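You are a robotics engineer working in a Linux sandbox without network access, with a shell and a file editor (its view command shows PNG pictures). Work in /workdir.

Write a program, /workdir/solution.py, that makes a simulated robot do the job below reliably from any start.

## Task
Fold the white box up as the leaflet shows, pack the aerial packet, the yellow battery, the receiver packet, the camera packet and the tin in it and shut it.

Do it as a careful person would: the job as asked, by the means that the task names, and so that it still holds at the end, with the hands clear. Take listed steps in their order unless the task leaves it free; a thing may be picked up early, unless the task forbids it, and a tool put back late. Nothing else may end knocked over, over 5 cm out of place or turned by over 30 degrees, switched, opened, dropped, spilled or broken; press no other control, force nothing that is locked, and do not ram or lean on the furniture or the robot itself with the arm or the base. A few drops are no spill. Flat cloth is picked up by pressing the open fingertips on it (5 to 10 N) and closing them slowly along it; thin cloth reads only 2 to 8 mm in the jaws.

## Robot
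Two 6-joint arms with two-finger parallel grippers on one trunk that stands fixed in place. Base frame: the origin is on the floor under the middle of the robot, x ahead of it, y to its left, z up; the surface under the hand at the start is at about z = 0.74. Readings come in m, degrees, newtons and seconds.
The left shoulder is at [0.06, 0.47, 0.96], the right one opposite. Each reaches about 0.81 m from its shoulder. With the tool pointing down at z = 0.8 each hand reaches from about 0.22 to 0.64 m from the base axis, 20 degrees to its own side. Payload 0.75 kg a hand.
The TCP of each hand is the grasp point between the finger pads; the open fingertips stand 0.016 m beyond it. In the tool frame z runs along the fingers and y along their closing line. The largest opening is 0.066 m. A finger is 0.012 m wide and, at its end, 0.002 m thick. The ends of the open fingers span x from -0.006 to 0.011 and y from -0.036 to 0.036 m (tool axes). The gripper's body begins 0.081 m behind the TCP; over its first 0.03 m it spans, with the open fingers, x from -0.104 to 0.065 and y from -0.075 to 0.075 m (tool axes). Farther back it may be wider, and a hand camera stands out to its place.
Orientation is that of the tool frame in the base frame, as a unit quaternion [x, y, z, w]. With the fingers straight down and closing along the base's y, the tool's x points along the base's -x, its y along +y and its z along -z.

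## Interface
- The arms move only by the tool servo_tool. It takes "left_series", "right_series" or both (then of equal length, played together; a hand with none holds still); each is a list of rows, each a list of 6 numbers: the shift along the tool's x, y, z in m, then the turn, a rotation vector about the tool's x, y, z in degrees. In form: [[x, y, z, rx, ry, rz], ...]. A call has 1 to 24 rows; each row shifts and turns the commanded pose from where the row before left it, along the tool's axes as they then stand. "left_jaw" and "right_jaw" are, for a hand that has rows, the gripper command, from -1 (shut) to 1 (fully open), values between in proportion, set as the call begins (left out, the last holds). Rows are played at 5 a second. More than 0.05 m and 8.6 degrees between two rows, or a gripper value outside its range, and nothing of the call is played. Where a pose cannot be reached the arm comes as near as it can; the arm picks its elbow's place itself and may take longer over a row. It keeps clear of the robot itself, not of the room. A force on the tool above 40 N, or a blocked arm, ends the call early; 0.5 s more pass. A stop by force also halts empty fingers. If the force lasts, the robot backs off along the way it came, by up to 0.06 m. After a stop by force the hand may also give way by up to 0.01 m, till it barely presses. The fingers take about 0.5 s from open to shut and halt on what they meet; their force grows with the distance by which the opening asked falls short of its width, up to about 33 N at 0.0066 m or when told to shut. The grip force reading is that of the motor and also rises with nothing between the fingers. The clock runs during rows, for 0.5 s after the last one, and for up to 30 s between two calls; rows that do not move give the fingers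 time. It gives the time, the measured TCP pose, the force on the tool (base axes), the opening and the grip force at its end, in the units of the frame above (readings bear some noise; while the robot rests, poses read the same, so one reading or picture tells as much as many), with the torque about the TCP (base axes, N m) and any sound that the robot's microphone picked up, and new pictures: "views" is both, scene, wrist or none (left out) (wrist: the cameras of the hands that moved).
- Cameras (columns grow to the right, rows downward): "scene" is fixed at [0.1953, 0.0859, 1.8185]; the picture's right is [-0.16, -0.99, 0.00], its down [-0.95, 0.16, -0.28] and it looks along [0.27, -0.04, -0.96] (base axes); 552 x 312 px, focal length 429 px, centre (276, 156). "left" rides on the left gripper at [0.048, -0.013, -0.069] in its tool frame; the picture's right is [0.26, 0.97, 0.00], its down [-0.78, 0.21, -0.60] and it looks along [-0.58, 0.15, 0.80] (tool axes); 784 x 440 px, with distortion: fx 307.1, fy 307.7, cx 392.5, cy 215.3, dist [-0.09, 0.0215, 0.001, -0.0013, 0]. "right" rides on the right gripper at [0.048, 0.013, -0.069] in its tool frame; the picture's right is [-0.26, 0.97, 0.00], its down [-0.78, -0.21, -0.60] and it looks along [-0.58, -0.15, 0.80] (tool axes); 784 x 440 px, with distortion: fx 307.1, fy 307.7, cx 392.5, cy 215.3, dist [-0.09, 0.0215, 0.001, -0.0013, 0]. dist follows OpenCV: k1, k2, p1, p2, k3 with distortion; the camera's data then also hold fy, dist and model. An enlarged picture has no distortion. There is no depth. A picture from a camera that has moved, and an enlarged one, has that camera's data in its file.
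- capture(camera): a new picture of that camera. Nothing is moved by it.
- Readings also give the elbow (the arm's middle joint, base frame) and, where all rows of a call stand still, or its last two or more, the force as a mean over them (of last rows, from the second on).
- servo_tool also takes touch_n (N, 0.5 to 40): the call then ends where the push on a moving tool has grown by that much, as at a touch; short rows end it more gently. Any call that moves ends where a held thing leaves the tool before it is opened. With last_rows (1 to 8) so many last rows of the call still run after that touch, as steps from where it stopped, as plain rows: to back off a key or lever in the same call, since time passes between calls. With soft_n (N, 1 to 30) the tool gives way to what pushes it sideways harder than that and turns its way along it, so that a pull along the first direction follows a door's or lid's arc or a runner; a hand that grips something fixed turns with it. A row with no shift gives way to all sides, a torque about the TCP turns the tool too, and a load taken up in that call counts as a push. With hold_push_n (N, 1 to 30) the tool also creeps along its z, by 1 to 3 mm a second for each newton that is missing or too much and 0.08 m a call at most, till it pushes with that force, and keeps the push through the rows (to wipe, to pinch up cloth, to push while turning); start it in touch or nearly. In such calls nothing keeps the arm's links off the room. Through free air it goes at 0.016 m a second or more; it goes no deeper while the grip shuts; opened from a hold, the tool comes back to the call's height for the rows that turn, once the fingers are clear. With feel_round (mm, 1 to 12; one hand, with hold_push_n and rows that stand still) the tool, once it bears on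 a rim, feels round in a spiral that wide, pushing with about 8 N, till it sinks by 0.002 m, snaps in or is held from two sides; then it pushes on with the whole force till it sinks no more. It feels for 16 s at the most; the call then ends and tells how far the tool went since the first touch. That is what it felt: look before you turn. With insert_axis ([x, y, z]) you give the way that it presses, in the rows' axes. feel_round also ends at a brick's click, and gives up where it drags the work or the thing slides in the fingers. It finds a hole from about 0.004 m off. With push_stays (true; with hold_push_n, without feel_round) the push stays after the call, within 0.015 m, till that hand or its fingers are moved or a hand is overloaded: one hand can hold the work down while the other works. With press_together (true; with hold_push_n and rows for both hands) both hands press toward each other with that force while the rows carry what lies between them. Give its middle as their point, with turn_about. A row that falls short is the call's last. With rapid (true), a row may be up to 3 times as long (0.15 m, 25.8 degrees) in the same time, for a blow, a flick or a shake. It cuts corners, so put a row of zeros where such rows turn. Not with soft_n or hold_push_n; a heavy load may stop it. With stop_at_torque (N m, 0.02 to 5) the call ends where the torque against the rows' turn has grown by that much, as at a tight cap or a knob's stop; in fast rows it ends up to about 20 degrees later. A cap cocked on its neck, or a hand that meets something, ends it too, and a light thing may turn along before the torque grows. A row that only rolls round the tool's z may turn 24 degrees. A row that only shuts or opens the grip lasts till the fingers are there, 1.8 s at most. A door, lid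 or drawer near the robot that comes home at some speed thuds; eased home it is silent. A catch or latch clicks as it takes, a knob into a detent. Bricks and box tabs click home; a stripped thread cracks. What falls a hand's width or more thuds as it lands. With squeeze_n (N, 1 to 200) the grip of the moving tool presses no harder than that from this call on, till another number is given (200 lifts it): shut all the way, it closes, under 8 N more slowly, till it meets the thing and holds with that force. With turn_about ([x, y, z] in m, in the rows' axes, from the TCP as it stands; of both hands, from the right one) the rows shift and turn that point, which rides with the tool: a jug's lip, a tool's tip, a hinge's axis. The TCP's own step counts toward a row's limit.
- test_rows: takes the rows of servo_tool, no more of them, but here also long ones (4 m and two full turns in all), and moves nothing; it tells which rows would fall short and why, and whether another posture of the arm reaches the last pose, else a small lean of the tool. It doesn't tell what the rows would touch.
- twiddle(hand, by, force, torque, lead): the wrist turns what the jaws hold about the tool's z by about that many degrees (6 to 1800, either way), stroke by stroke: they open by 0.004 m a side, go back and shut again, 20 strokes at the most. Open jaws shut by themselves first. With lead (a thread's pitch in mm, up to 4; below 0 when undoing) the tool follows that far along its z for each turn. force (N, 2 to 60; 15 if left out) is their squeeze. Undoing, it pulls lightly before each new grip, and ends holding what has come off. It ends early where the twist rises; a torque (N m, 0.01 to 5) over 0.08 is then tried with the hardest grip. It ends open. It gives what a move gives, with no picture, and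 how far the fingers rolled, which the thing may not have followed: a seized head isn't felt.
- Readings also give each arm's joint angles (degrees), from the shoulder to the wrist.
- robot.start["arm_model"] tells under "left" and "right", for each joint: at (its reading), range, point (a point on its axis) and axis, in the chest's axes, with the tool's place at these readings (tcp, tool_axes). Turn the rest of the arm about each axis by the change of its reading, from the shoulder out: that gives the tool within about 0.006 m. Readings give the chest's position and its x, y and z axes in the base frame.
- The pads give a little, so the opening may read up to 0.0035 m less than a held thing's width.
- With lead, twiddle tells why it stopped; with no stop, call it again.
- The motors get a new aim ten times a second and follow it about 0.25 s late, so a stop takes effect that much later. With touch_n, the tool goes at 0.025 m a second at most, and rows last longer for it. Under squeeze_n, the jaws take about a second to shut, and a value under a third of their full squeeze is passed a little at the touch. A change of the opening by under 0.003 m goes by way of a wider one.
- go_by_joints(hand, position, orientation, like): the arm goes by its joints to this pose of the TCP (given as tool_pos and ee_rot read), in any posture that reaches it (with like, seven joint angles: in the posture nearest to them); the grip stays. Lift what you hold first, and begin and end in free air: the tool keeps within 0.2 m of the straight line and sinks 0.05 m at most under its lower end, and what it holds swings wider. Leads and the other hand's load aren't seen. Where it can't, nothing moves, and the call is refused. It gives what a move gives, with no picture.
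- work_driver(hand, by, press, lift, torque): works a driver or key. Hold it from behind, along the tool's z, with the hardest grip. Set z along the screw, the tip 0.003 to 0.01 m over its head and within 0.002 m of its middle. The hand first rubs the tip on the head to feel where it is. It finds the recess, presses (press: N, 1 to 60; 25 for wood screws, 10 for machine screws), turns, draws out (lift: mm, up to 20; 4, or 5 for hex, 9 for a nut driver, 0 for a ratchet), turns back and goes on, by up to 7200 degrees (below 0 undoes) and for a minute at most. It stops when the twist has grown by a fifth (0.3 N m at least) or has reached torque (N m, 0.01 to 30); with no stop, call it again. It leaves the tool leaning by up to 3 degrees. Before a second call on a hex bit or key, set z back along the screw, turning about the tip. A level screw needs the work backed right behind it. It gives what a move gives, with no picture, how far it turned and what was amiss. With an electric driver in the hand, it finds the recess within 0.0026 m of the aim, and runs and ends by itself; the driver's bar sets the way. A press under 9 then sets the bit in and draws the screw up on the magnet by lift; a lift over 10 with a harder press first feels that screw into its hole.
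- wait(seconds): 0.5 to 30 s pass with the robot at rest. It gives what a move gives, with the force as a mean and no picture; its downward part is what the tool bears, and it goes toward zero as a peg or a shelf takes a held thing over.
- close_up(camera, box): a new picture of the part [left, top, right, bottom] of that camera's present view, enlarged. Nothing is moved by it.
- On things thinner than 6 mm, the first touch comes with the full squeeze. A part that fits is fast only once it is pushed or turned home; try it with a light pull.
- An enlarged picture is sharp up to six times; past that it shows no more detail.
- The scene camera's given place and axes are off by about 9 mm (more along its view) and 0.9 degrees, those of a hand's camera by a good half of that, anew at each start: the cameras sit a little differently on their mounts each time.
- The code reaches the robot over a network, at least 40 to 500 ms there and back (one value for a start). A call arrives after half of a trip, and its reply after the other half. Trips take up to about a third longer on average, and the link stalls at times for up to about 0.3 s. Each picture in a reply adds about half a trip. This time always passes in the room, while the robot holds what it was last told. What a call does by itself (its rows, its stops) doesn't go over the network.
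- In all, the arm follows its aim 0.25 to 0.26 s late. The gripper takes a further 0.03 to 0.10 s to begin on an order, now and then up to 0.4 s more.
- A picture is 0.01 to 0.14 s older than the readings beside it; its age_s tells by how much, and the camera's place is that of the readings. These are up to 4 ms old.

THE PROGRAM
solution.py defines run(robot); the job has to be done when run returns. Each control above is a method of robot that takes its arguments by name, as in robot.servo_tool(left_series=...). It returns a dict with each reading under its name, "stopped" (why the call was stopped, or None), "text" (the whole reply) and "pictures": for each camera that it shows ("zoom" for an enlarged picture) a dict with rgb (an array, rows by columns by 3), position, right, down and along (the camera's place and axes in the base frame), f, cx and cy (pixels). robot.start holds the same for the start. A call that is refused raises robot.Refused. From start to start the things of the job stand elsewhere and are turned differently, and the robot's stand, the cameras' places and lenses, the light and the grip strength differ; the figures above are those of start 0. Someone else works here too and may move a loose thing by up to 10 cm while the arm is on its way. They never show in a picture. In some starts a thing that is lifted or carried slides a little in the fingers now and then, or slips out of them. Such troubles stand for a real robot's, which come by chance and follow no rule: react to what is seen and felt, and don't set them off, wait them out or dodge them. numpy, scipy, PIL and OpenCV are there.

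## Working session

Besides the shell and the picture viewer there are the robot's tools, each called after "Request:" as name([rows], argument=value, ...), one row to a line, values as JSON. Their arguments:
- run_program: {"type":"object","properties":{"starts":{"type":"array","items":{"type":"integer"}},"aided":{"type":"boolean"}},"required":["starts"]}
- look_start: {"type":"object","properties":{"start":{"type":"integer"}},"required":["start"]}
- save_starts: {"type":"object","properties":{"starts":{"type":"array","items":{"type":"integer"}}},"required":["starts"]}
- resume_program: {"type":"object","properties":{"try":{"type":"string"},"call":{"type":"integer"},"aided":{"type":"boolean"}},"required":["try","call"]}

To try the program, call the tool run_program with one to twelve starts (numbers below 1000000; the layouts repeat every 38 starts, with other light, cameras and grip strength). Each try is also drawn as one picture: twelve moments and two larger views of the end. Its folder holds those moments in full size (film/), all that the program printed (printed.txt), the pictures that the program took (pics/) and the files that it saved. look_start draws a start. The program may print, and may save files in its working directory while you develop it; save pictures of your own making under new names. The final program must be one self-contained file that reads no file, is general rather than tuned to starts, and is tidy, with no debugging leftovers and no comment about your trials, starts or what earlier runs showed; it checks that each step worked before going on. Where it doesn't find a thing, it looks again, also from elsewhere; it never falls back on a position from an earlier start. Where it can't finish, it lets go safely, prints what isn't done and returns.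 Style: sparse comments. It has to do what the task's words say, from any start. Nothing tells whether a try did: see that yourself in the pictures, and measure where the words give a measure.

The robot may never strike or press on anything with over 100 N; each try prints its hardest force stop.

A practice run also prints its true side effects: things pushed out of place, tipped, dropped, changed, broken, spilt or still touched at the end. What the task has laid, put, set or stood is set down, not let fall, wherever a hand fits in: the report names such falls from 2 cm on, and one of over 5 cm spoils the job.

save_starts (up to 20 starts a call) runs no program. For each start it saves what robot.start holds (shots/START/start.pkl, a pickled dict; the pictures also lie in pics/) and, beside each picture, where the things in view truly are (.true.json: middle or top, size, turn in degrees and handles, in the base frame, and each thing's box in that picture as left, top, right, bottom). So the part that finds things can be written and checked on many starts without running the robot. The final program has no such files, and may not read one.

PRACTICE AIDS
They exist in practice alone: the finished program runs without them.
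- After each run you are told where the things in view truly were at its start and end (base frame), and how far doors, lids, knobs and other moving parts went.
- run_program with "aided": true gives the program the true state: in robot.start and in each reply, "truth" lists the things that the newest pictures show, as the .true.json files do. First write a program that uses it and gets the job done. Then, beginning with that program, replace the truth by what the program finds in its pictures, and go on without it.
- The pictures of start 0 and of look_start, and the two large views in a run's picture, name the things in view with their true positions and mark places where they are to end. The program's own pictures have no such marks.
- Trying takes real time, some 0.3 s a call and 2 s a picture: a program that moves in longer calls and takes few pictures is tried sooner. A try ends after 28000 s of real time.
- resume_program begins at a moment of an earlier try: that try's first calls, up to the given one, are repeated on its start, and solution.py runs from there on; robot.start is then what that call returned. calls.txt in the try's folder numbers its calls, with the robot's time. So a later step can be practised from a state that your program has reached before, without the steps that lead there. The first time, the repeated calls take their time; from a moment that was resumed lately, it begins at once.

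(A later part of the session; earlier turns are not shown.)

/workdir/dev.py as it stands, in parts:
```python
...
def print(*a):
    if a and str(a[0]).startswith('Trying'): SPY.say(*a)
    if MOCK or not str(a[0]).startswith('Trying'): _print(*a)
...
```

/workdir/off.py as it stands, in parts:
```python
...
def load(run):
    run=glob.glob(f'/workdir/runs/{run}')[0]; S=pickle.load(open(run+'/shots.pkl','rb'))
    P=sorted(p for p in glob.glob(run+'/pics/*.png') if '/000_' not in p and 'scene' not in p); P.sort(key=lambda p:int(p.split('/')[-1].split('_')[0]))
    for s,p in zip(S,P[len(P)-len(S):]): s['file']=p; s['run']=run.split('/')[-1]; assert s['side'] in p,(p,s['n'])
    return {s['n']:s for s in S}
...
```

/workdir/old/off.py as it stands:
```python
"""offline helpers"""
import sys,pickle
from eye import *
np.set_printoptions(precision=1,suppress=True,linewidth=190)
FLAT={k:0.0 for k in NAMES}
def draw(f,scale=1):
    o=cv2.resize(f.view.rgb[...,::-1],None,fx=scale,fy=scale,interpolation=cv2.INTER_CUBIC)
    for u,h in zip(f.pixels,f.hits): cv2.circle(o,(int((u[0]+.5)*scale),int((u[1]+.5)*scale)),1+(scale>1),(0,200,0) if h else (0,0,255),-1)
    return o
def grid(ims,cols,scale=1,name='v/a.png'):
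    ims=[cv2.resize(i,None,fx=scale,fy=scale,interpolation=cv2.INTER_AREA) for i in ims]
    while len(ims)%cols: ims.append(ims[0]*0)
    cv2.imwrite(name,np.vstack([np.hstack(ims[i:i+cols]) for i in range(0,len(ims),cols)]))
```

View /workdir/v/a.png

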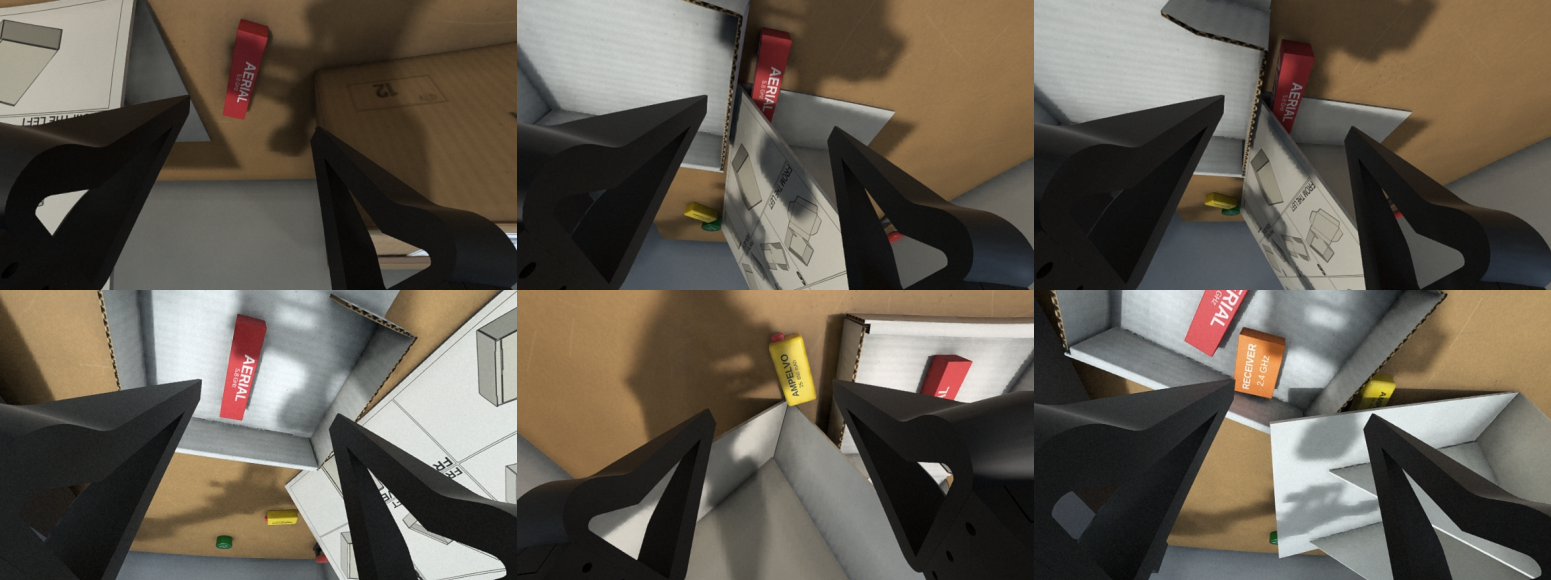

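View /workdir/runs/063_start28/film.png

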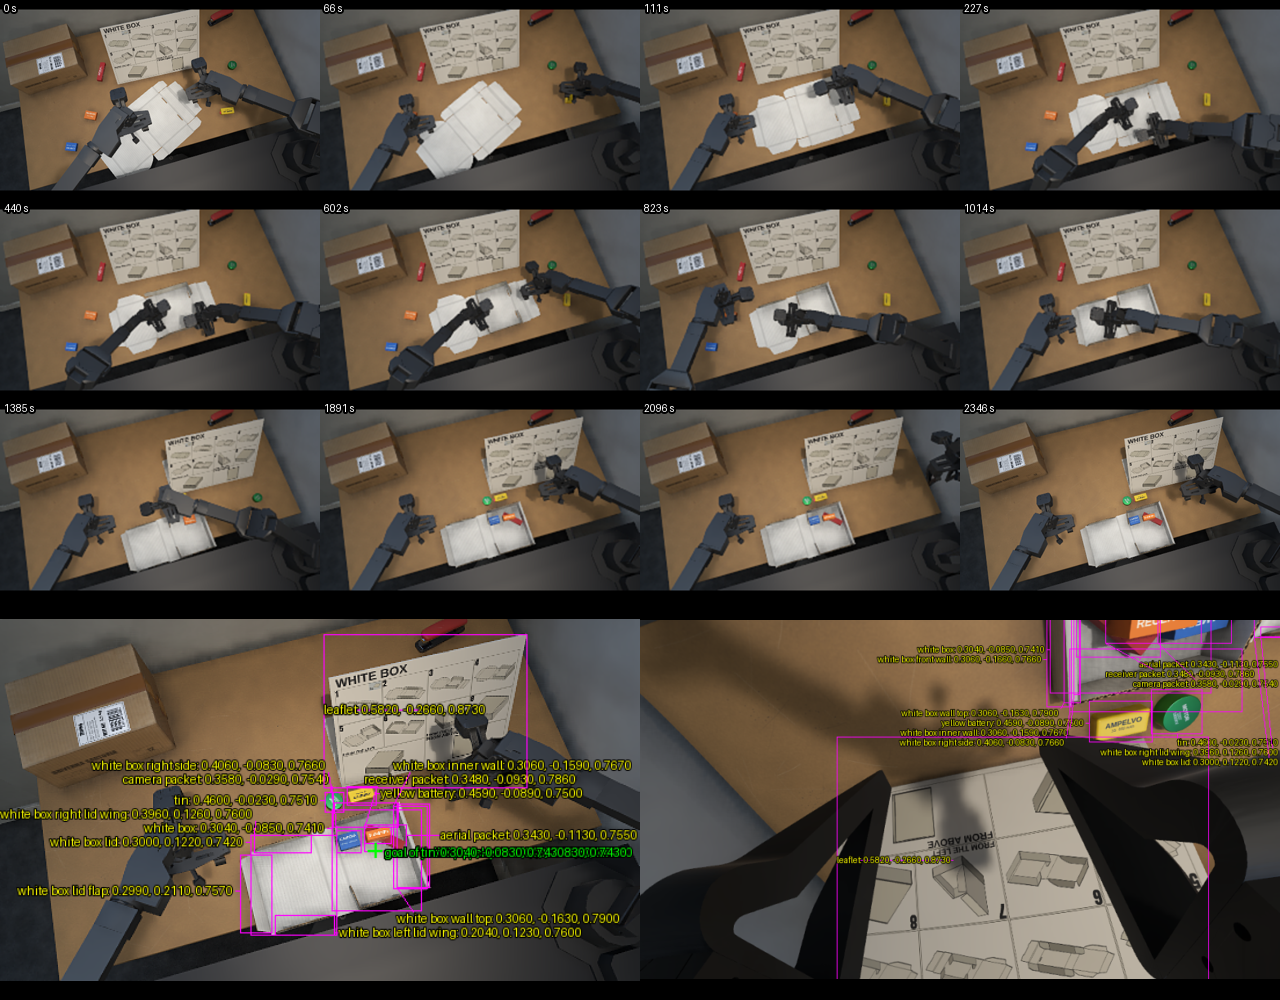

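View /workdir/runs/063_start32/film.png

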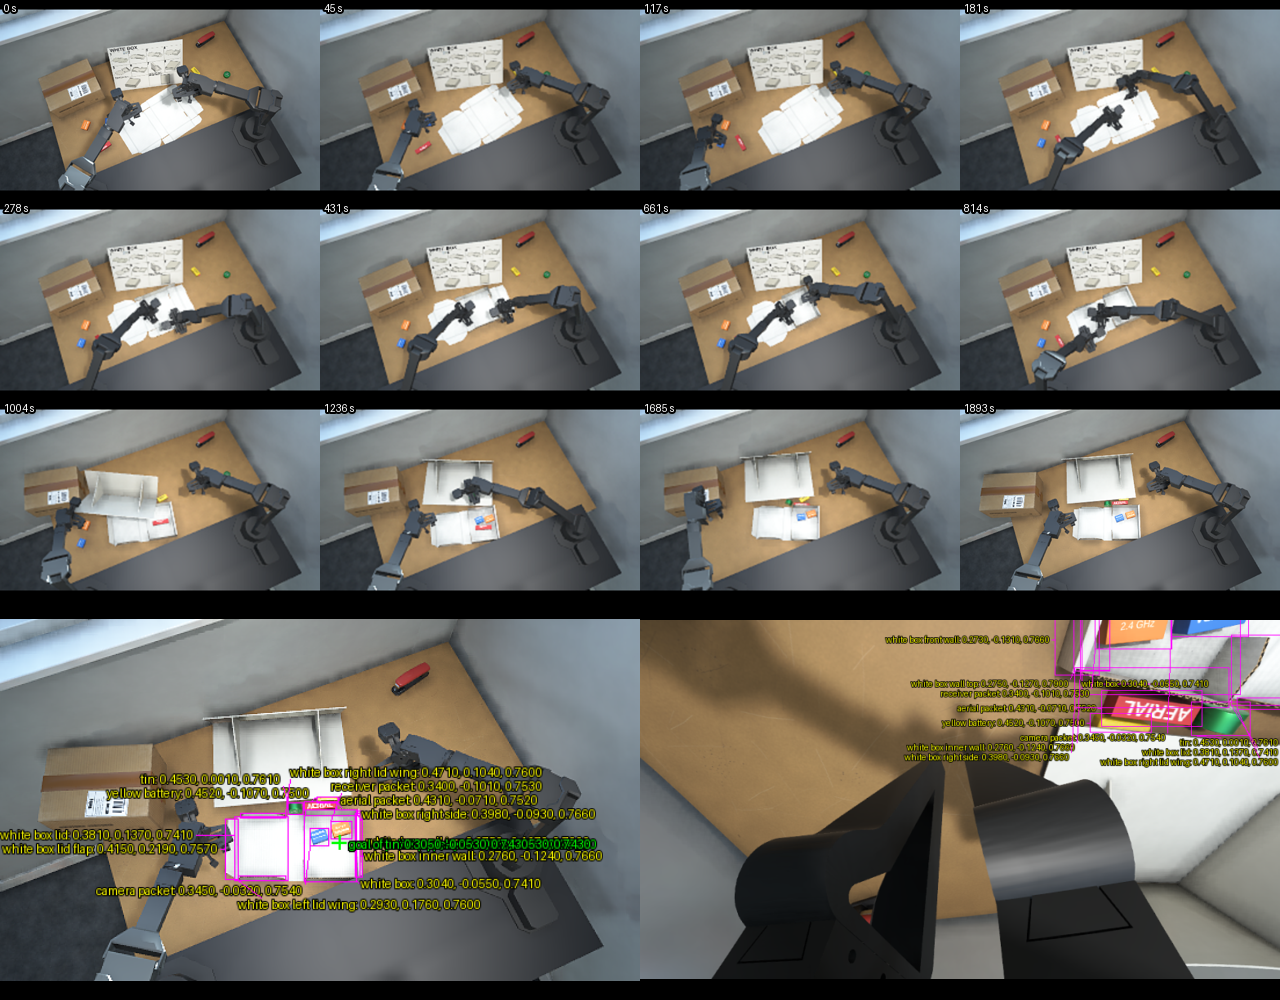

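```bash
cd /workdir && cat > t10.py <<'E'
from off import *
for run in ('063_start28','063_start32'):
    S=load(run); last=None
    print(sorted({t['name'] for s in S.values() for t in s['truth'] if 'now' not in t}))
    for n,s in S.items():
        for t in s['truth']:
            if 'leaf' in t['name'] or 'parcel' in t['name'] or 'card' in t['name']:
                k=(t['name'],tuple(np.round(np.array(t['centre'])*200)*5),round(t.get('yaw',0)))
                if k!=(last or {}).get(t['name']):
                    print(run,n,k,t.get('size')); last=dict(last or {},**{t['name']:k})
E
python3 t10.py
```

```text
['aerial packet', 'camera packet', 'leaflet', 'parcel', 'receiver packet', 'tin', 'white box', 'white box inside', 'yellow battery']
063_start28 94 ('leaflet', (np.float64(695.0), np.float64(-25.0), np.float64(875.0)), -92) [0.42, 0.193, 0.265]
063_start28 730 ('parcel', (np.float64(795.0), np.float64(480.0), np.float64(815.0)), -86) [0.3, 0.22, 0.15]
063_start28 741 ('parcel', (np.float64(795.0), np.float64(480.0), np.float64(815.0)), -85) [0.3, 0.22, 0.15]
063_start28 761 ('leaflet', (np.float64(485.0), np.float64(-280.0), np.float64(875.0)), -88) [0.42, 0.193, 0.265]
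063_start28 770 ('leaflet', (np.float64(495.0), np.float64(-280.0), np.float64(875.0)), -91) [0.42, 0.193, 0.265]
063_start28 784 ('leaflet', (np.float64(505.0), np.float64(-265.0), np.float64(875.0)), -94) [0.42, 0.193, 0.265]
063_start28 787 ('leaflet', (np.float64(510.0), np.float64(-265.0), np.float64(875.0)), -94) [0.42, 0.193, 0.265]
063_start28 798 ('leaflet', (np.float64(510.0), np.float64(-255.0), np.float64(875.0)), -96) [0.42, 0.193, 0.265]
063_start28 801 ('leaflet', (np.float64(505.0), np.float64(-275.0), np.float64(875.0)), -94) [0.42, 0.193, 0.265]
063_start28 804 ('leaflet', (np.float64(510.0), np.float64(-280.0), np.float64(875.0)), -95) [0.42, 0.193, 0.265]
063_start28 812 ('leaflet', (np.float64(510.0), np.float64(-270.0), np.float64(875.0)), -96) [0.42, 0.193, 0.265]
063_start28 815 ('leaflet', (np.float64(510.0), np.float64(-275.0), np.float64(875.0)), -96) [0.42, 0.193, 0.265]
063_start28 843 ('leaflet', (np.float64(485.0), np.float64(-305.0), np.float64(875.0)), -89) [0.42, 0.193, 0.265]
063_start28 890 ('leaflet', (np.float64(575.0), np.float64(-265.0), np.float64(875.0)), -91) [0.42, 0.193, 0.265]
063_start28 1099 ('leaflet', (np.float64(580.0), np.float64(-265.0), np.float64(875.0)), -92) [0.42, 0.193, 0.265]
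['aerial packet', 'camera packet', 'leaflet', 'parcel', 'receiver packet', 'stapler', 'tin', 'white box', 'white box inside', 'yellow battery']
063_start32 36 ('parcel', (np.float64(695.0), np.float64(380.0), np.float64(815.0)), -86) [0.3, 0.22, 0.15]
063_start32 125 ('leaflet', (np.float64(650.0), np.float64(-80.0), np.float64(875.0)), -104) [0.42, 0.193, 0.265]
063_start32 710 ('parcel', (np.float64(710.0), np.float64(480.0), np.float64(815.0)), -102) [0.3, 0.22, 0.15]
063_start32 710 ('leaflet', (np.float64(490.0), np.float64(160.0), np.float64(875.0)), -118) [0.42, 0.193, 0.265]
063_start32 741 ('leaflet', (np.float64(535.0), np.float64(-280.0), np.float64(790.0)), -77) [0.42, 0.193, 0.265]
063_start32 802 ('leaflet', (np.float64(600.0), np.float64(0.0), np.float64(775.0)), -113) [0.42, 0.193, 0.265]
063_start32 895 ('leaflet', (np.float64(590.0), np.float64(0.0), np.float64(775.0)), -113) [0.42, 0.193, 0.265]
063_start32 1007 ('leaflet', (np.float64(615.0), np.float64(0.0), np.float64(775.0)), -110) [0.42, 0.193, 0.265]
063_start32 1087 ('leaflet', (np.float64(620.0), np.float64(0.0), np.float64(775.0)), -110) [0.42, 0.193, 0.265]
063_start32 1109 ('leaflet', (np.float64(620.0), np.float64(-5.0), np.float64(775.0)), -109) [0.42, 0.193, 0.265]
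063_start32 1254 ('parcel', (np.float64(730.0), np.float64(505.0), np.float64(815.0)), -94) [0.3, 0.22, 0.15]
063_start32 1261 ('parcel', (np.float64(730.0), np.float64(510.0), np.float64(815.0)), -94) [0.3, 0.22, 0.15]
063_start32 1268 ('parcel', (np.float64(730.0), np.float64(510.0), np.float64(815.0)), -95) [0.3, 0.22, 0.15]
063_start32 1272 ('parcel', (np.float64(725.0), np.float64(510.0), np.float64(815.0)), -96) [0.3, 0.22, 0.15]
063_start32 1292 ('parcel', (np.float64(695.0), np.float64(500.0), np.float64(815.0)), -109) [0.3, 0.22, 0.15]
```

```bash
cd /workdir && cat core.py
```

```text
import itertools
import math
import numpy as np
import cv2
from scipy.optimize import least_squares
from scipy.spatial.transform import Rotation

TABLE = 0.74
SIGN = {'left': -1.0, 'right': 1.0}
SHOULDER = {'left': np.array([0.06, 0.47, 0.96]), 'right': np.array([0.06, -0.47, 0.96])}
LIMITS = np.array([[-175, 175], [-104, 70], [2, 178], [-175, 175], [-105, 126], [-175, 175]], float)
UPPER, FORE, WRIST = np.array([0.0595, 0.0, 0.3]), 0.3, 0.1997
TIP = np.array([0.003, 0.0, 0.016])
OPEN = 66


class Trouble(Exception):
    pass


# ---------------------------------------------------------------- geometry

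def sin(a):
    return math.sin(math.radians(a))


def cos(a):
    return math.cos(math.radians(a))


def ry(a):
    return np.array([[cos(a), 0, sin(a)], [0, 1, 0], [-sin(a), 0, cos(a)]])


def rz(a):
    return np.array([[cos(a), -sin(a), 0], [sin(a), cos(a), 0], [0, 0, 1]])


def rexp(v):
    return cv2.Rodrigues(np.asarray(v, float))[0]


def rlog(R):
    return Rotation.from_matrix(R).as_rotvec()


def unit(v):
    v = np.asarray(v, float)
    return v / np.linalg.norm(v)


def wrap(a):
    return (a + 180) % 360 - 180


def azimuth(v):
    return math.degrees(math.atan2(v[1], v[0]))


def frame(z, x):
    z = unit(z)
    x = unit(x - z * np.dot(x, z))
    return np.column_stack([x, np.cross(z, x), z])


def pointing(toward, tilt):
    """A tool that points down and, by tilt, toward an azimuth; it closes across that, with its camera below."""
    return rz(toward) @ ry(180 - tilt)


def links(side, q):
    s = SIGN[side]
    R = rz(s * q[0]) @ ry(q[1])
    elbow = SHOULDER[side] + R @ UPPER
    R = R @ ry(q[2])
    wrist = elbow + FORE * R[:, 2]
    R = R @ rz(s * q[3]) @ ry(q[4]) @ rz(s * q[5])
    return elbow, wrist, wrist + WRIST * R[:, 2], R


def forward(side, q):
    return links(side, q)[2:]


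def inverse(side, pose, near=None):
    p, R = pose[:2]
    s = SIGN[side]
    w = p - WRIST * R[:, 2] - SHOULDER[side]
    a, off = math.hypot(UPPER[0], UPPER[2]), math.atan2(UPPER[0], UPPER[2])
    d = np.linalg.norm(w)
    if d > a + FORE - 0.002 or d < 0.1:
        return None
    q0 = math.degrees(math.atan2(w[1], w[0]))
    q1 = math.degrees(math.atan2(math.hypot(w[0], w[1]), w[2]) - math.acos((d * d + a * a - FORE ** 2) / (2 * a * d)) - off)
    q2 = math.degrees(math.acos((d * d - a * a - FORE ** 2) / (2 * a * FORE)) + off)
    M = (rz(q0) @ ry(q1 + q2)).T @ R
    q3 = math.degrees(math.atan2(M[1, 2], M[0, 2]))
    q4 = math.degrees(math.acos(min(1.0, max(-1.0, M[2, 2]))))
    q5 = math.degrees(math.atan2(M[2, 1], -M[2, 0]))
    q = np.array([s * q0, q1, q2, s * q3, q4, s * q5])
    if near is None:
        return q
    both = [q, q * [1, 1, 1, 1, -1, 1] + [0, 0, 0, 180, 0, 180]]
    both = [near + wrap(c - near) for c in both]
    return min(both, key=lambda c: abs(c - near)[3:].sum())


def jacobian(side, q):
    p, R = forward(side, q)
    J = np.zeros((6, 6))
    for i, e in enumerate(np.eye(6)):
        p1, R1 = forward(side, q + 0.01 * e)
        J[:, i] = np.r_[p1 - p, rlog(R1 @ R.T)] / math.radians(0.01)
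    return J


def blend(a, b, t):
    return a[0] + t * (b[0] - a[0]), a[1] @ rexp(t * rlog(a[1].T @ b[1]))


def gap(a, b):
    return np.linalg.norm(a[0] - b[0]), math.degrees(np.linalg.norm(rlog(a[1].T @ b[1])))


def hull(side, pose, width):
    """Balls (x, y, z, radius) that cover a hand and its forearm."""
    balls = [(0, y, -0.098, 0.03) for y in (-0.046, 0, 0.046)]
    balls += [(-0.076, 0, -0.105, 0.033), (-0.04, 0, -0.11, 0.026), (0.05, 0.013 * SIGN[side], -0.075, 0.018),
              (0, 0, -0.14, 0.042), (0, 0, -0.2, 0.05)]
    for s in (-1, 1):
        balls += [(0.002, s * (width / 2 + y), z, r) for y, z, r in
                  ((0.001, 0.011, 0.006), (0.002, -0.002, 0.008), (0.004, -0.02, 0.011), (0.007, -0.045, 0.016), (0.009, -0.07, 0.021))]
    balls = np.array(balls)
    balls[:, :3] = balls[:, :3] @ pose[1].T + pose[0]
    q = inverse(side, pose)
    if q is None:
        return balls
    elbow, wrist = links(side, q)[:2]
    return np.vstack([balls] + [np.r_[wrist + t * (elbow - wrist), 0.045] for t in (0.2, 0.4, 0.6)])


def clearance(a, b):
    return (np.linalg.norm(a[:, None, :3] - b[None, :, :3], axis=2) - a[:, None, 3] - b[None, :, 3]).min()


# ---------------------------------------------------------------- arms

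REST = {side: (np.array([0.36, -0.27 * s, 0.95]), np.diag([-1.0, 1, -1])) for side, s in SIGN.items()}


class Arm:
    """One arm: its readings, its commanded pose and a model of the give and play in its joints."""

    STIFFNESS = np.array([140.0, 265.0, 230.0, 40.0, 54.0, 20.0])
    FRICTION = np.array([0.5, 4.0, 1.8, 0.15, 0.2, 0.2])

    def __init__(self, side, reading):
        self.side = side
        self.offset, self.heading = np.zeros(6), np.zeros(6)
        self.read(reading)
        self.halt()

    def read(self, r):
        s = self.side
        self.told = np.array(r[s + '_tool_pos']), Rotation.from_quat(r[s + '_ee_rot']).as_matrix()
        self.joints = np.delete(np.array(r[s + '_joint angles'], float), 2)
        self.force, self.moment = np.array(r[s + '_ft_force']), np.array(r[s + '_moment'])
        self.width = r[s + '_width']

    @property
    def q(self):
        return self.joints + self.offset

    @property
    def pose(self):
        return forward(self.side, self.q)

    def halt(self):
        self.command, self.goal, self.load = self.told, self.pose, np.zeros(3)

    def correct(self, offset):
        """Takes on new joint offsets; the goal stays the place that the arm was sent to."""
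        q = inverse(self.side, self.goal, self.q)
        self.goal = forward(self.side, (self.q if q is None else q) + offset - self.offset)
        self.offset = offset

    def levers(self, q, point=TIP):
        """The joints' torques for each newton at a point of the tool."""
        J = jacobian(self.side, q)
        return J[:3].T + np.cross(J[3:].T, forward(self.side, q)[1] @ point)

    def feel(self, point=TIP):
        """The force on a point of the tool, trusting most the joints that have least friction."""
        torques = jacobian(self.side, self.joints).T @ np.r_[self.force, self.moment]
        return np.linalg.lstsq(self.levers(self.joints, point) / self.FRICTION[:, None], torques / self.FRICTION, rcond=None)[0]

    def lag(self, q, heading):
        """Where the joints come to rest relative to their command."""
        elbow, wrist, tcp, _ = links(self.side, q)
        out = rz(SIGN[self.side] * q[0])[:, 0]
        r1, r2, r3 = (elbow - SHOULDER[self.side]) @ out, (wrist - elbow) @ out, (tcp - wrist) @ out
        load1, load2 = 2.07 * r1 + 1.26 * r2 + 0.44 * r3, 1.26 * r2 + 0.44 * r3
        rising = np.array([-0.13, 0.6 * load1 - 0.3, -0.2, 0, -0.2, 0])
        falling = np.array([0.2, 3.2 * load1 - 0.3, 0.15 + 1.5 * load2, 0, 0.2, 0])
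        lag = np.where(heading > 0, rising, np.where(heading < 0, falling, (rising + falling) / 2))
        if abs(q[4]) < 10:
            lag[4] = 0
        return lag

    def aim(self, q, heading, load=None):
        give = 0 if load is None else np.degrees(self.levers(q) @ load / self.STIFFNESS)
        return forward(self.side, q - self.offset - self.lag(q, heading) + give)

    def anchor(self):
        """After a move through free air the readings tell where the command stands."""
        self.command = self.aim(self.q, self.heading)

    def commands(self, steps):
        """For each wanted pose and push: a command that takes up the play (or None), and the command that gets there."""
        last = inverse(self.side, self.goal, self.q)
        last = self.q if last is None else last
        out, q = [], last if self.load.any() else self.q
        for p, R, load in steps:
            want = inverse(self.side, (p, R), last)
            if want is None:
                raise Trouble('a pose is out of reach')
            moves = abs(want - q) > 0.08
            heading = np.where(moves, np.sign(want - q), self.heading)
            turned = (heading != self.heading)[1:3].any()
            out.append((self.aim(last, heading, self.load) if turned else None, self.aim(want, heading, load)))
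            q, last, self.heading, self.load = np.where(moves, want, q), want, heading, load
        return out


class Rig:
    """Both arms behind one move call."""

    def __init__(self, robot):
        self.robot = robot
        self.arms = {s: Arm(s, robot.start) for s in SIGN}
        self.clicks = 0

    def take(self, reply):
        for arm in self.arms.values():
            arm.read(reply)
        self.clicks += sum(line.count('click') for line in reply['text'].split('\n') if 'heard' in line)
        return reply

    def other(self, arm):
        return next(a for a in self.arms.values() if a is not arm)

    def halt(self):
        for arm in self.arms.values():
            arm.halt()

    def wait(self, seconds):
        self.take(self.robot.wait(seconds=seconds))

    def jump(self, arm, pose):
        q = inverse(arm.side, pose)
        if q is None:
            raise Trouble('a pose is out of reach')
        aim = arm.aim(q, np.zeros(6))
        try:
            reply = self.take(self.robot.go_by_joints(hand=arm.side, position=aim[0].tolist(), like=np.insert(q, 2, 0).tolist(),
                                                      orientation=Rotation.from_matrix(aim[1]).as_quat().tolist()))
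        except self.robot.Refused:
            stop = self.move({arm: [forward(arm.side, between) for between in np.linspace(arm.q, q, 12)[1:]]})
            if stop:
                raise Trouble(stop) from None
            return
        if reply['stopped']:
            self.halt()
            raise Trouble(reply['stopped'])
        arm.command, arm.goal, arm.heading, arm.load = aim, pose[:2], np.zeros(6), np.zeros(3)

    def room(self, arm, poses):
        """The least distance from the other hand on a way by joints through these poses."""
        other = self.other(arm)
        still = hull(other.side, other.pose, other.width)
        stops = [arm.q] + [inverse(arm.side, pose) for pose in poses]
        if any(q is None for q in stops):
            return -1
        return min(clearance(hull(arm.side, forward(arm.side, q), arm.width), still)
                   for a, b in zip(stops, stops[1:]) for q in np.linspace(a, b, 12))

    def travel(self, arm, pose):
        """Goes through free air to a pose, round the other hand if need be."""
        aside = np.array([0, -0.13 * SIGN[arm.side], 0.03])
        out, back = (arm.goal[0] + aside, arm.goal[1]), (pose[0] + aside, pose[1])
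        ways = [[pose], [out, back, pose], [out, REST[arm.side], back, pose], [REST[arm.side], pose]]
        enough = min(0.025, self.room(arm, [arm.pose]), -1 if inverse(arm.side, pose) is None else self.apart(arm, pose)) - 0.003
        for stop in next((w for w in ways if self.room(arm, w) >= enough), max(ways, key=lambda w: self.room(arm, w))):
            self.jump(arm, stop)

    def apart(self, arm, pose):
        other = self.other(arm)
        return clearance(hull(arm.side, pose, arm.width), hull(other.side, other.pose, other.width))

    def move(self, paths, step=0.035, turn=7.0, jaws=None, rest=0, free=True, **options):
        """Leads each arm through its poses, which may end with a force to exert. Returns why it was stopped, or None."""
        paths = {a: [(*p, np.zeros(3))[:3] for p in (path if isinstance(path, list) else [path])] for a, path in paths.items()}
        fine = {a: [] for a in paths}
        at = {a: (*a.goal, a.load) for a in paths}
        for k in range(max(len(p) for p in paths.values())):
            to = {a: p[min(k, len(p) - 1)] for a, p in paths.items()}
            sizes = [np.r_[gap(at[a], to[a]), np.linalg.norm(to[a][2] - at[a][2])] / (step, turn, 5) for a in paths]
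            n = max(1, math.ceil(np.max(sizes) - 1e-6))
            for a in paths:
                fine[a] += [(*blend(at[a], to[a], t), (1 - t) * at[a][2] + t * to[a][2]) for t in np.arange(1, n + 1) / n]
            at = to
        planned = {a: a.commands(fine[a]) for a in paths}
        series = {a: [a.command] for a in paths}
        for k in range(len(next(iter(fine.values())))):
            if any(planned[a][k][0] is not None for a in paths):
                self.extend(series, {a: planned[a][k][0] or series[a][-1] for a in paths})
            self.extend(series, {a: planned[a][k][1] for a in paths})
        rows = {a: [[float(v) for v in np.r_[u[1].T @ (w[0] - u[0]), np.degrees(rlog(u[1].T @ w[1]))]]
                    for u, w in zip(s, s[1:])] + [[0.0] * 6] * rest for a, s in series.items()}
        for a, width in (jaws or {}).items():
            options[a.side + '_jaw'] = float(np.clip(2 * width / OPEN - 1, -1, 1))
        for i in range(0, len(next(iter(rows.values()))), 24):
            chunk = {a.side + '_series': r[i:i + 24] for a, r in rows.items()}
            reply = self.take(self.robot.servo_tool(**chunk, **options))
            short = 'out of reach' in reply['text']
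            if reply['stopped'] or short:
                for a in self.arms.values() if reply['stopped'] else paths:
                    a.halt()
                return reply['stopped'] or [line for line in reply['text'].split('\n') if 'out of reach' in line][0]
        for a in paths:
            a.command, a.goal = series[a][-1], at[a][:2]
            if free and not a.load.any():
                a.anchor()
        return None

    @staticmethod
    def extend(series, to):
        n = max(1, *(math.ceil(max(np.divide(gap(s[-1], to[a]), (0.049, 8.4)))) for a, s in series.items()))
        for a, s in series.items():
            last = s[-1]
            s += [blend(last, to[a], (i + 1) / n) for i in range(n)]
```

```bash
cd /workdir && cat > t10.py <<'E'
import pickle,glob,sys,numpy as np
for run in sorted(r for p in sys.argv[1:] for r in glob.glob('/workdir/runs/'+p)):
    try: S=pickle.load(open(run+'/shots.pkl','rb'))
    except Exception as e: continue
    out=[]
    for name in ('leaflet','parcel','stapler'):
        L=[(s['n'],np.array(t['centre'])*1000,t['yaw']) for s in S for t in s['truth'] if t['name']==name]
        if L:
            d=[np.linalg.norm(c-L[0][1]) for n,c,y in L]; i=int(np.argmax(d))
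            out.append(f"{name[:4]} {np.round(L[0][1][:2]).astype(int).tolist()} {L[0][2]:.0f} n{L[0][0]}..{L[-1][0]}"+(f" MOVED {d[i]:.0f} at {next(n for (n,c,y),x in zip(L,d) if x>3)}" if d[i]>3 else ''))
    print(run.split('/')[-1],' | '.join(out))
E
python3 t10.py '057*' '058*' '062*' '063*'; grep -n "def leaflet_foot" -A32 eye.py
```

```text
057_start0 parc [793, 430] -86 n588..588
057_start1 leaf [675, -1] -81 n138..486 | parc [693, 430] -86 n32..655
057_start13 leaf [700, 3] -87 n75..75 | parc [743, 480] -86 n48..48
057_start20 
057_start24 parc [793, 430] -86 n646..646
057_start26 leaf [629, -156] -87 n5..392 MOVED 3 at 87 | parc [693, 380] -86 n36..223 MOVED 27 at 223
057_start31 leaf [712, -59] -91 n94..94 | parc [743, 380] -86 n68..90 MOVED 4 at 90
057_start33 parc [793, 330] -86 n109..142
058_start10 parc [843, 430] -86 n766..766
058_start11 parc [793, 430] -86 n646..728
058_start12 parc [743, 380] -86 n57..624 MOVED 17 at 80 | stap [783, -530] -75 n652..652
058_start13 leaf [700, 3] -87 n74..74 | parc [743, 480] -86 n709..733
058_start2 
058_start26 leaf [629, -156] -87 n5..585 | parc [693, 380] -86 n36..125 MOVED 9 at 96
058_start3 parc [793, 430] -86 n531..531
058_start30 leaf [719, -107] -89 n414..430 | parc [743, 430] -86 n48..661
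058_start5 leaf [739, -88] -91 n93..93
058_start6 parc [793, 480] -86 n634..634
058_start7 parc [793, 480] -86 n93..773 MOVED 5 at 773
058_start8 leaf [675, -84] -98 n169..186 | parc [743, 430] -86 n47..984 | stap [783, -480] -75 n768..768
062_start14 parc [793, 430] -86 n637..692 | stap [833, -480] -75 n665..665
062_start16 parc [793, 430] -86 n730..813
062_start18 
062_start19 leaf [744, -57] -88 n14..14
062_start2 leaf [745, -192] -87 n1045..1045 | parc [793, 380] -86 n1017..1100
062_start21 parc [843, 430] -86 n561..561
062_start22 parc [793, 480] -86 n758..758
062_start23 parc [793, 380] -86 n75..75
062_start25 parc [743, 380] -86 n65..739 | stap [783, -530] -75 n766..766
062_start26 leaf [629, -156] -87 n5..1008 | parc [693, 380] -86 n36..904 MOVED 9 at 95 | stap [733, -530] -75 n976..976
062_start35 parc [843, 380] -86 n97..738
062_start5 leaf [739, -88] -91 n74..74 | parc [793, 480] -86 n934..973 MOVED 18 at 944 | stap [833, -430] -75 n1054..1054
063_start15 leaf [724, -166] -94 n14..14 | parc [793, 380] -86 n125..776
063_start17 parc [743, 380] -86 n72..784
063_start18 parc [793, 380] -86 n698..698 | stap [833, -530] -75 n728..728
063_start22 leaf [724, 71] -99 n440..456 | parc [793, 480] -86 n683..683
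063_start27 
063_start28 leaf [697, -26] -92 n94..1702 MOVED 353 at 761 | parc [793, 480] -86 n730..741 MOVED 4 at 741
063_start29 leaf [662, -10] -91 n505..521 | parc [743, 430] -86 n703..703
063_start32 leaf [652, -79] -104 n125..1140 MOVED 291 at 710 | parc [693, 380] -86 n36..1308 MOVED 137 at 710 | stap [733, -530] -75 n683..780
063_start34 
063_start36 parc [793, 380] -86 n44..1018 | stap [833, -530] -75 n1052..1052
063_start37 parc [743, 430] -86 n699..699
063_start4 leaf [754, 75] -88 n449..478
473:    def leaflet_foot(self, view):
474-        """Points (base frame) of the near edge of what is white behind the flat blank."""
475-        white = from_above(view, self.camera(view), view.masks(self.tints[view.side])['white'])
476-        white &= ~self.footprint(self.place, 18) & (GRID[..., 0] > 470) & (abs(GRID[..., 1]) < 450)
477-        white = cv2.morphologyEx(white.astype(np.uint8), cv2.MORPH_OPEN, np.ones((3, 3), np.uint8))
478-        _, labels, stats, _ = cv2.connectedComponentsWithStats(white)
479-        white = (white > 0) & (stats[labels, cv2.CC_STAT_AREA] > 150)
480-        columns = np.flatnonzero(white.any(0))
481-        return GRID[white.argmax(0)[columns], columns, :2]
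482-
483-    def spot_things(self, view):
484-        """The things that show whole in a picture."""
485-        pose, masks, seen = self.camera(view), view.masks(self.tints[view.side]), {}
486-        for name in SIZES:
487-            mask = cv2.morphologyEx(masks[name].astype(np.uint8), cv2.MORPH_OPEN, np.ones((2, 2), np.uint8), anchor=(0, 0))
488-            mask = masks[name] & (cv2.dilate(mask, np.ones((3, 3), np.uint8)) > 0)
489-            count, labels, stats, _ = cv2.connectedComponentsWithStats(cv2.dilate(mask.astype(np.uint8), np.ones((5, 5), np.uint8)))
490-            fits = []
491-            for i in 1 + np.argsort(-stats[1:, cv2.CC_STAT_AREA])[:3]:
492-                outline = cv2.convexHull(np.argwhere(mask & (labels == i))[:, ::-1].astype(np.int32))[:, 0].astype(float)
493-                if cv2.contourArea(outline.astype(np.float32)) > 150 and view.shows(outline).all():
494-                    x, y, _ = self.to_box(view.on_level(outline.mean(0), pose, TABLE * 1000 + 12))
495-                    fits.append(fit_thing(name, view, pose, outline, TABLE * 1000 + CARD * (abs(x) < 100 and -80 < y < 280)))
496-            fits = [f for f in fits if min(np.linalg.norm(f[1].centre - 1000 * p) for p in SHOULDER.values()) < 800]
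497-            misfit, thing = min(fits, key=lambda c: c[0], default=(np.inf, None))
498-            if misfit < 2.6:
499-                seen[name] = thing
500-        return seen
```

```bash
cd /workdir && ls shots | wc -l; ls shots/0 shots/0/pics; cat > t11.py <<'E'
import json,glob,numpy as np
names=set()
for k in range(38):
    T={}
    for f in glob.glob(f'shots/{k}/pics/*.true.json'):
        j=json.load(open(f)); j=j if isinstance(j,list) else j.get('things',j)
        for t in j: T[t['name']]=t
    names|=set(T)
    s=f'{k:2d} '
    for n in ('leaflet','parcel','stapler','aerial packet','yellow battery','receiver packet','camera packet','tin'):
        t=T.get(n)
        s+=f"{n[:3]} {t['centre'][0]*1000:4.0f},{t['centre'][1]*1000:4.0f},{t.get('yaw',0):4.0f} | " if t else f'{n[:3]} '+' '*14+' | '
    print(s)
print([n for n in names if 'white box' not in n]); print(T['parcel'],T['leaflet'])
E
python3 t11.py
```

```text
38
shots/0:
pics
start.pkl

shots/0/pics:
000_left.json
000_left.png
000_left.true.json
000_right.json
000_right.png
000_right.true.json
000_scene.json
000_scene.png
000_scene.true.json
 0 lea                | par                | sta                | aer  364, 449,  26 | yel  470,-420,   4 | rec  505, 443, 167 | cam  335, 306, -78 | tin  592,-320,-103 | 
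 1 lea                | par                | sta                | aer  379, 455,   0 | yel  522,-290,  83 | rec  281, 438, 110 | cam  395, 263,   1 | tin  373,-332,-180 | 
 2 lea                | par                | sta                | aer  511, 369, 101 | yel                | rec  297, 250,  78 | cam  614, 237, -15 | tin  290,-359, -37 | 
 3 lea                | par                | sta                | aer  592, 356, -15 | yel  613,-311,  46 | rec  421, 342,-170 | cam  300, 340,-102 | tin  309,-378,  93 | 
 4 lea                | par                | sta                | aer  468, 285,  86 | yel  448,-330,-164 | rec  296, 417, -54 | cam  442, 440, 147 | tin  609,-253, -76 | 
 5 lea                | par                | sta                | aer  410, 491,   1 | yel  355,-265, 160 | rec  634, 430, -98 | cam  463, 415, 157 | tin  563,-208, -25 | 
 6 lea                | par                | sta                | aer  553, 349, -11 | yel  442,-360, -71 | rec  439, 381,-172 | cam  366, 366,  19 | tin  555,-362, 173 | 
 7 lea                | par                | sta                | aer  553, 230, -97 | yel  502,-397,  99 | rec  618, 365, -91 | cam  423, 392, -84 | tin  357,-329,  21 | 
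 8 lea                | par                | sta                | aer  442, 296,-117 | yel  543,-446,-152 | rec  575, 346, -71 | cam  313, 270, 172 | tin  313,-468, 117 | 
 9 lea                | par                | sta                | aer  555, 364, 133 | yel  314,-410, 108 | rec  301, 372, -95 | cam  367, 508, -70 | tin  480,-374,-159 | 
10 lea                | par                | sta                | aer  542, 458,-160 | yel  512,-473, 145 | rec  443, 437,-150 | cam  355, 319, 109 | tin  470,-305,-180 | 
11 lea                | par                | sta                | aer  568, 382, 122 | yel  390,-326, -42 | rec  296, 389,  25 | cam  476, 471,  97 | tin  605,-226,-102 | 
12 lea                | par                | sta                | aer  642, 190,  -4 | yel  505,-478, 127 | rec  517, 181, 164 | cam  292, 287,-144 | tin  419,-389,-104 | 
13 lea                | par                | sta                | aer  310, 456, -83 | yel  540,-193, -65 | rec  563, 361,  23 | cam  471, 482, -92 | tin  388,-363,  84 | 
14 lea                | par                | sta                | aer  597, 324,  87 | yel  652,-323,  20 | rec  511, 414, 103 | cam  424, 319, 170 | tin  312,-410, -15 | 
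15 lea                | par                | sta                | aer  347, 349,  -1 | yel  391,-360, -28 | rec  605, 168,-102 | cam  676, 132,-112 | tin  500,-490,-134 | 
16 lea                | par                | sta                | aer  524, 417, 151 | yel  496,-289, -36 | rec  350, 376,-138 | cam  606, 221, -88 | tin  493,-398,-137 | 
17 lea                | par                | sta                | aer  530, 205,-103 | yel  348,-341,  91 | rec  438, 323, 155 | cam  329, 418, -21 | tin  370,-447, -77 | 
18 lea                | par                | sta                | aer  607, 366,-115 | yel  558,-426,  37 | rec  333, 219, -92 | cam  484, 286,  39 | tin  380,-396, -25 | 
19 lea                | par                | sta                | aer  477, 356, 109 | yel  334,-288, 142 | rec  305, 300,-109 | cam  355, 369,  -8 | tin  449,-318,  95 | 
20 lea                | par                | sta                | aer  391, 242, -58 | yel  442,-307,-167 | rec  296, 430, 128 | cam  288, 289, 160 | tin  530,-382,  85 | 
21 lea                | par                | sta                | aer  587, 349,-151 | yel  593,-285,  48 | rec  397, 428, -46 | cam  442, 329,  27 | tin  473,-446,-165 | 
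22 lea                | par                | sta                | aer  440, 466,  49 | yel  415,-302,  79 | rec  337, 324,-170 | cam  580, 454, 113 | tin  341,-291, -51 | 
23 lea                | par                | sta                | aer  363, 392,-121 | yel  504,-402, -18 | rec  474, 401,-124 | cam  475, 215, 150 | tin  509,-321, 105 | 
24 lea                | par                | sta                | aer  514, 416,-180 | yel  540,-279,   3 | rec  350, 418, -70 | cam  561, 234,   0 | tin                | 
25 lea                | par                | sta                | aer  532, 182, 180 | yel  641,-454, -63 | rec  409, 450, 130 | cam  351, 328,  93 | tin  339,-416, 147 | 
26 lea                | par                | sta                | aer  472, 209,  12 | yel  441,-319,-111 | rec  291, 215,  -5 | cam  357, 326,  90 | tin  381,-508,-109 | 
27 lea                | par                | sta                | aer  479, 329, 104 | yel  448,-387, -67 | rec  333, 532,-108 | cam  462, 424, -20 | tin  296,-329,-160 | 
28 lea                | par                | sta                | aer  695, 252, -23 | yel  336,-283,  81 | rec  488, 345,-115 | cam  368, 457,  69 | tin  551,-391, -18 | 
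29 lea                | par                | sta                | aer  465, 239, 109 | yel  373,-460,  61 | rec                | cam  318, 398, 165 | tin  526,-271, -91 | 
30 lea                | par                | sta                | aer  503, 484, -77 | yel  419,-447,-175 | rec  528, 276,  31 | cam  339, 300, 131 | tin  300,-443, -98 | 
31 lea                | par                | sta                | aer  303, 448, -11 | yel  504,-418, 165 | rec  443, 185,  58 | cam  530, 219,-149 | tin  535,-274,  82 | 
32 lea                | par                | sta                | aer  307, 334, 102 | yel  541,-366,-165 | rec  472, 387, 141 | cam  439, 257, -18 | tin  447,-544,  39 | 
33 lea                | par                | sta                | aer  567, 172,  43 | yel  334,-473, 159 | rec  339, 286, -27 | cam  605,  72, -84 | tin  299,-583, -25 | 
34 lea                | par                | sta                | aer  282, 278, -97 | yel  434,-352,  38 | rec  368, 364,-149 | cam  511, 374,-113 | tin  318,-421,  65 | 
35 lea                | par                | sta                | aer  566, 279, 104 | yel  396,-515,  80 | rec  675, 311, 136 | cam  389, 299, -97 | tin  436,-361, -48 | 
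36 lea                | par                | sta                | aer  581, 215, -66 | yel  612,-409, -94 | rec  472, 350,-111 | cam  502, 242, 166 | tin  358,-455,  77 | 
37 lea                | par                | sta                | aer  491, 354, 102 | yel  306,-378, -97 | rec  369, 317, 160 | cam  293, 268,-131 | tin  498,-376, -84 | 
['aerial packet', 'yellow battery', 'receiver packet', 'camera packet', 'tin']Traceback (most recent call last):
  File "/workdir/t11.py", line 14, in <module>
    print([n for n in names if 'white box' not in n]); print(T['parcel'],T['leaflet'])
                                                             ~^^^^^^^^^^
KeyError: 'parcel'
```

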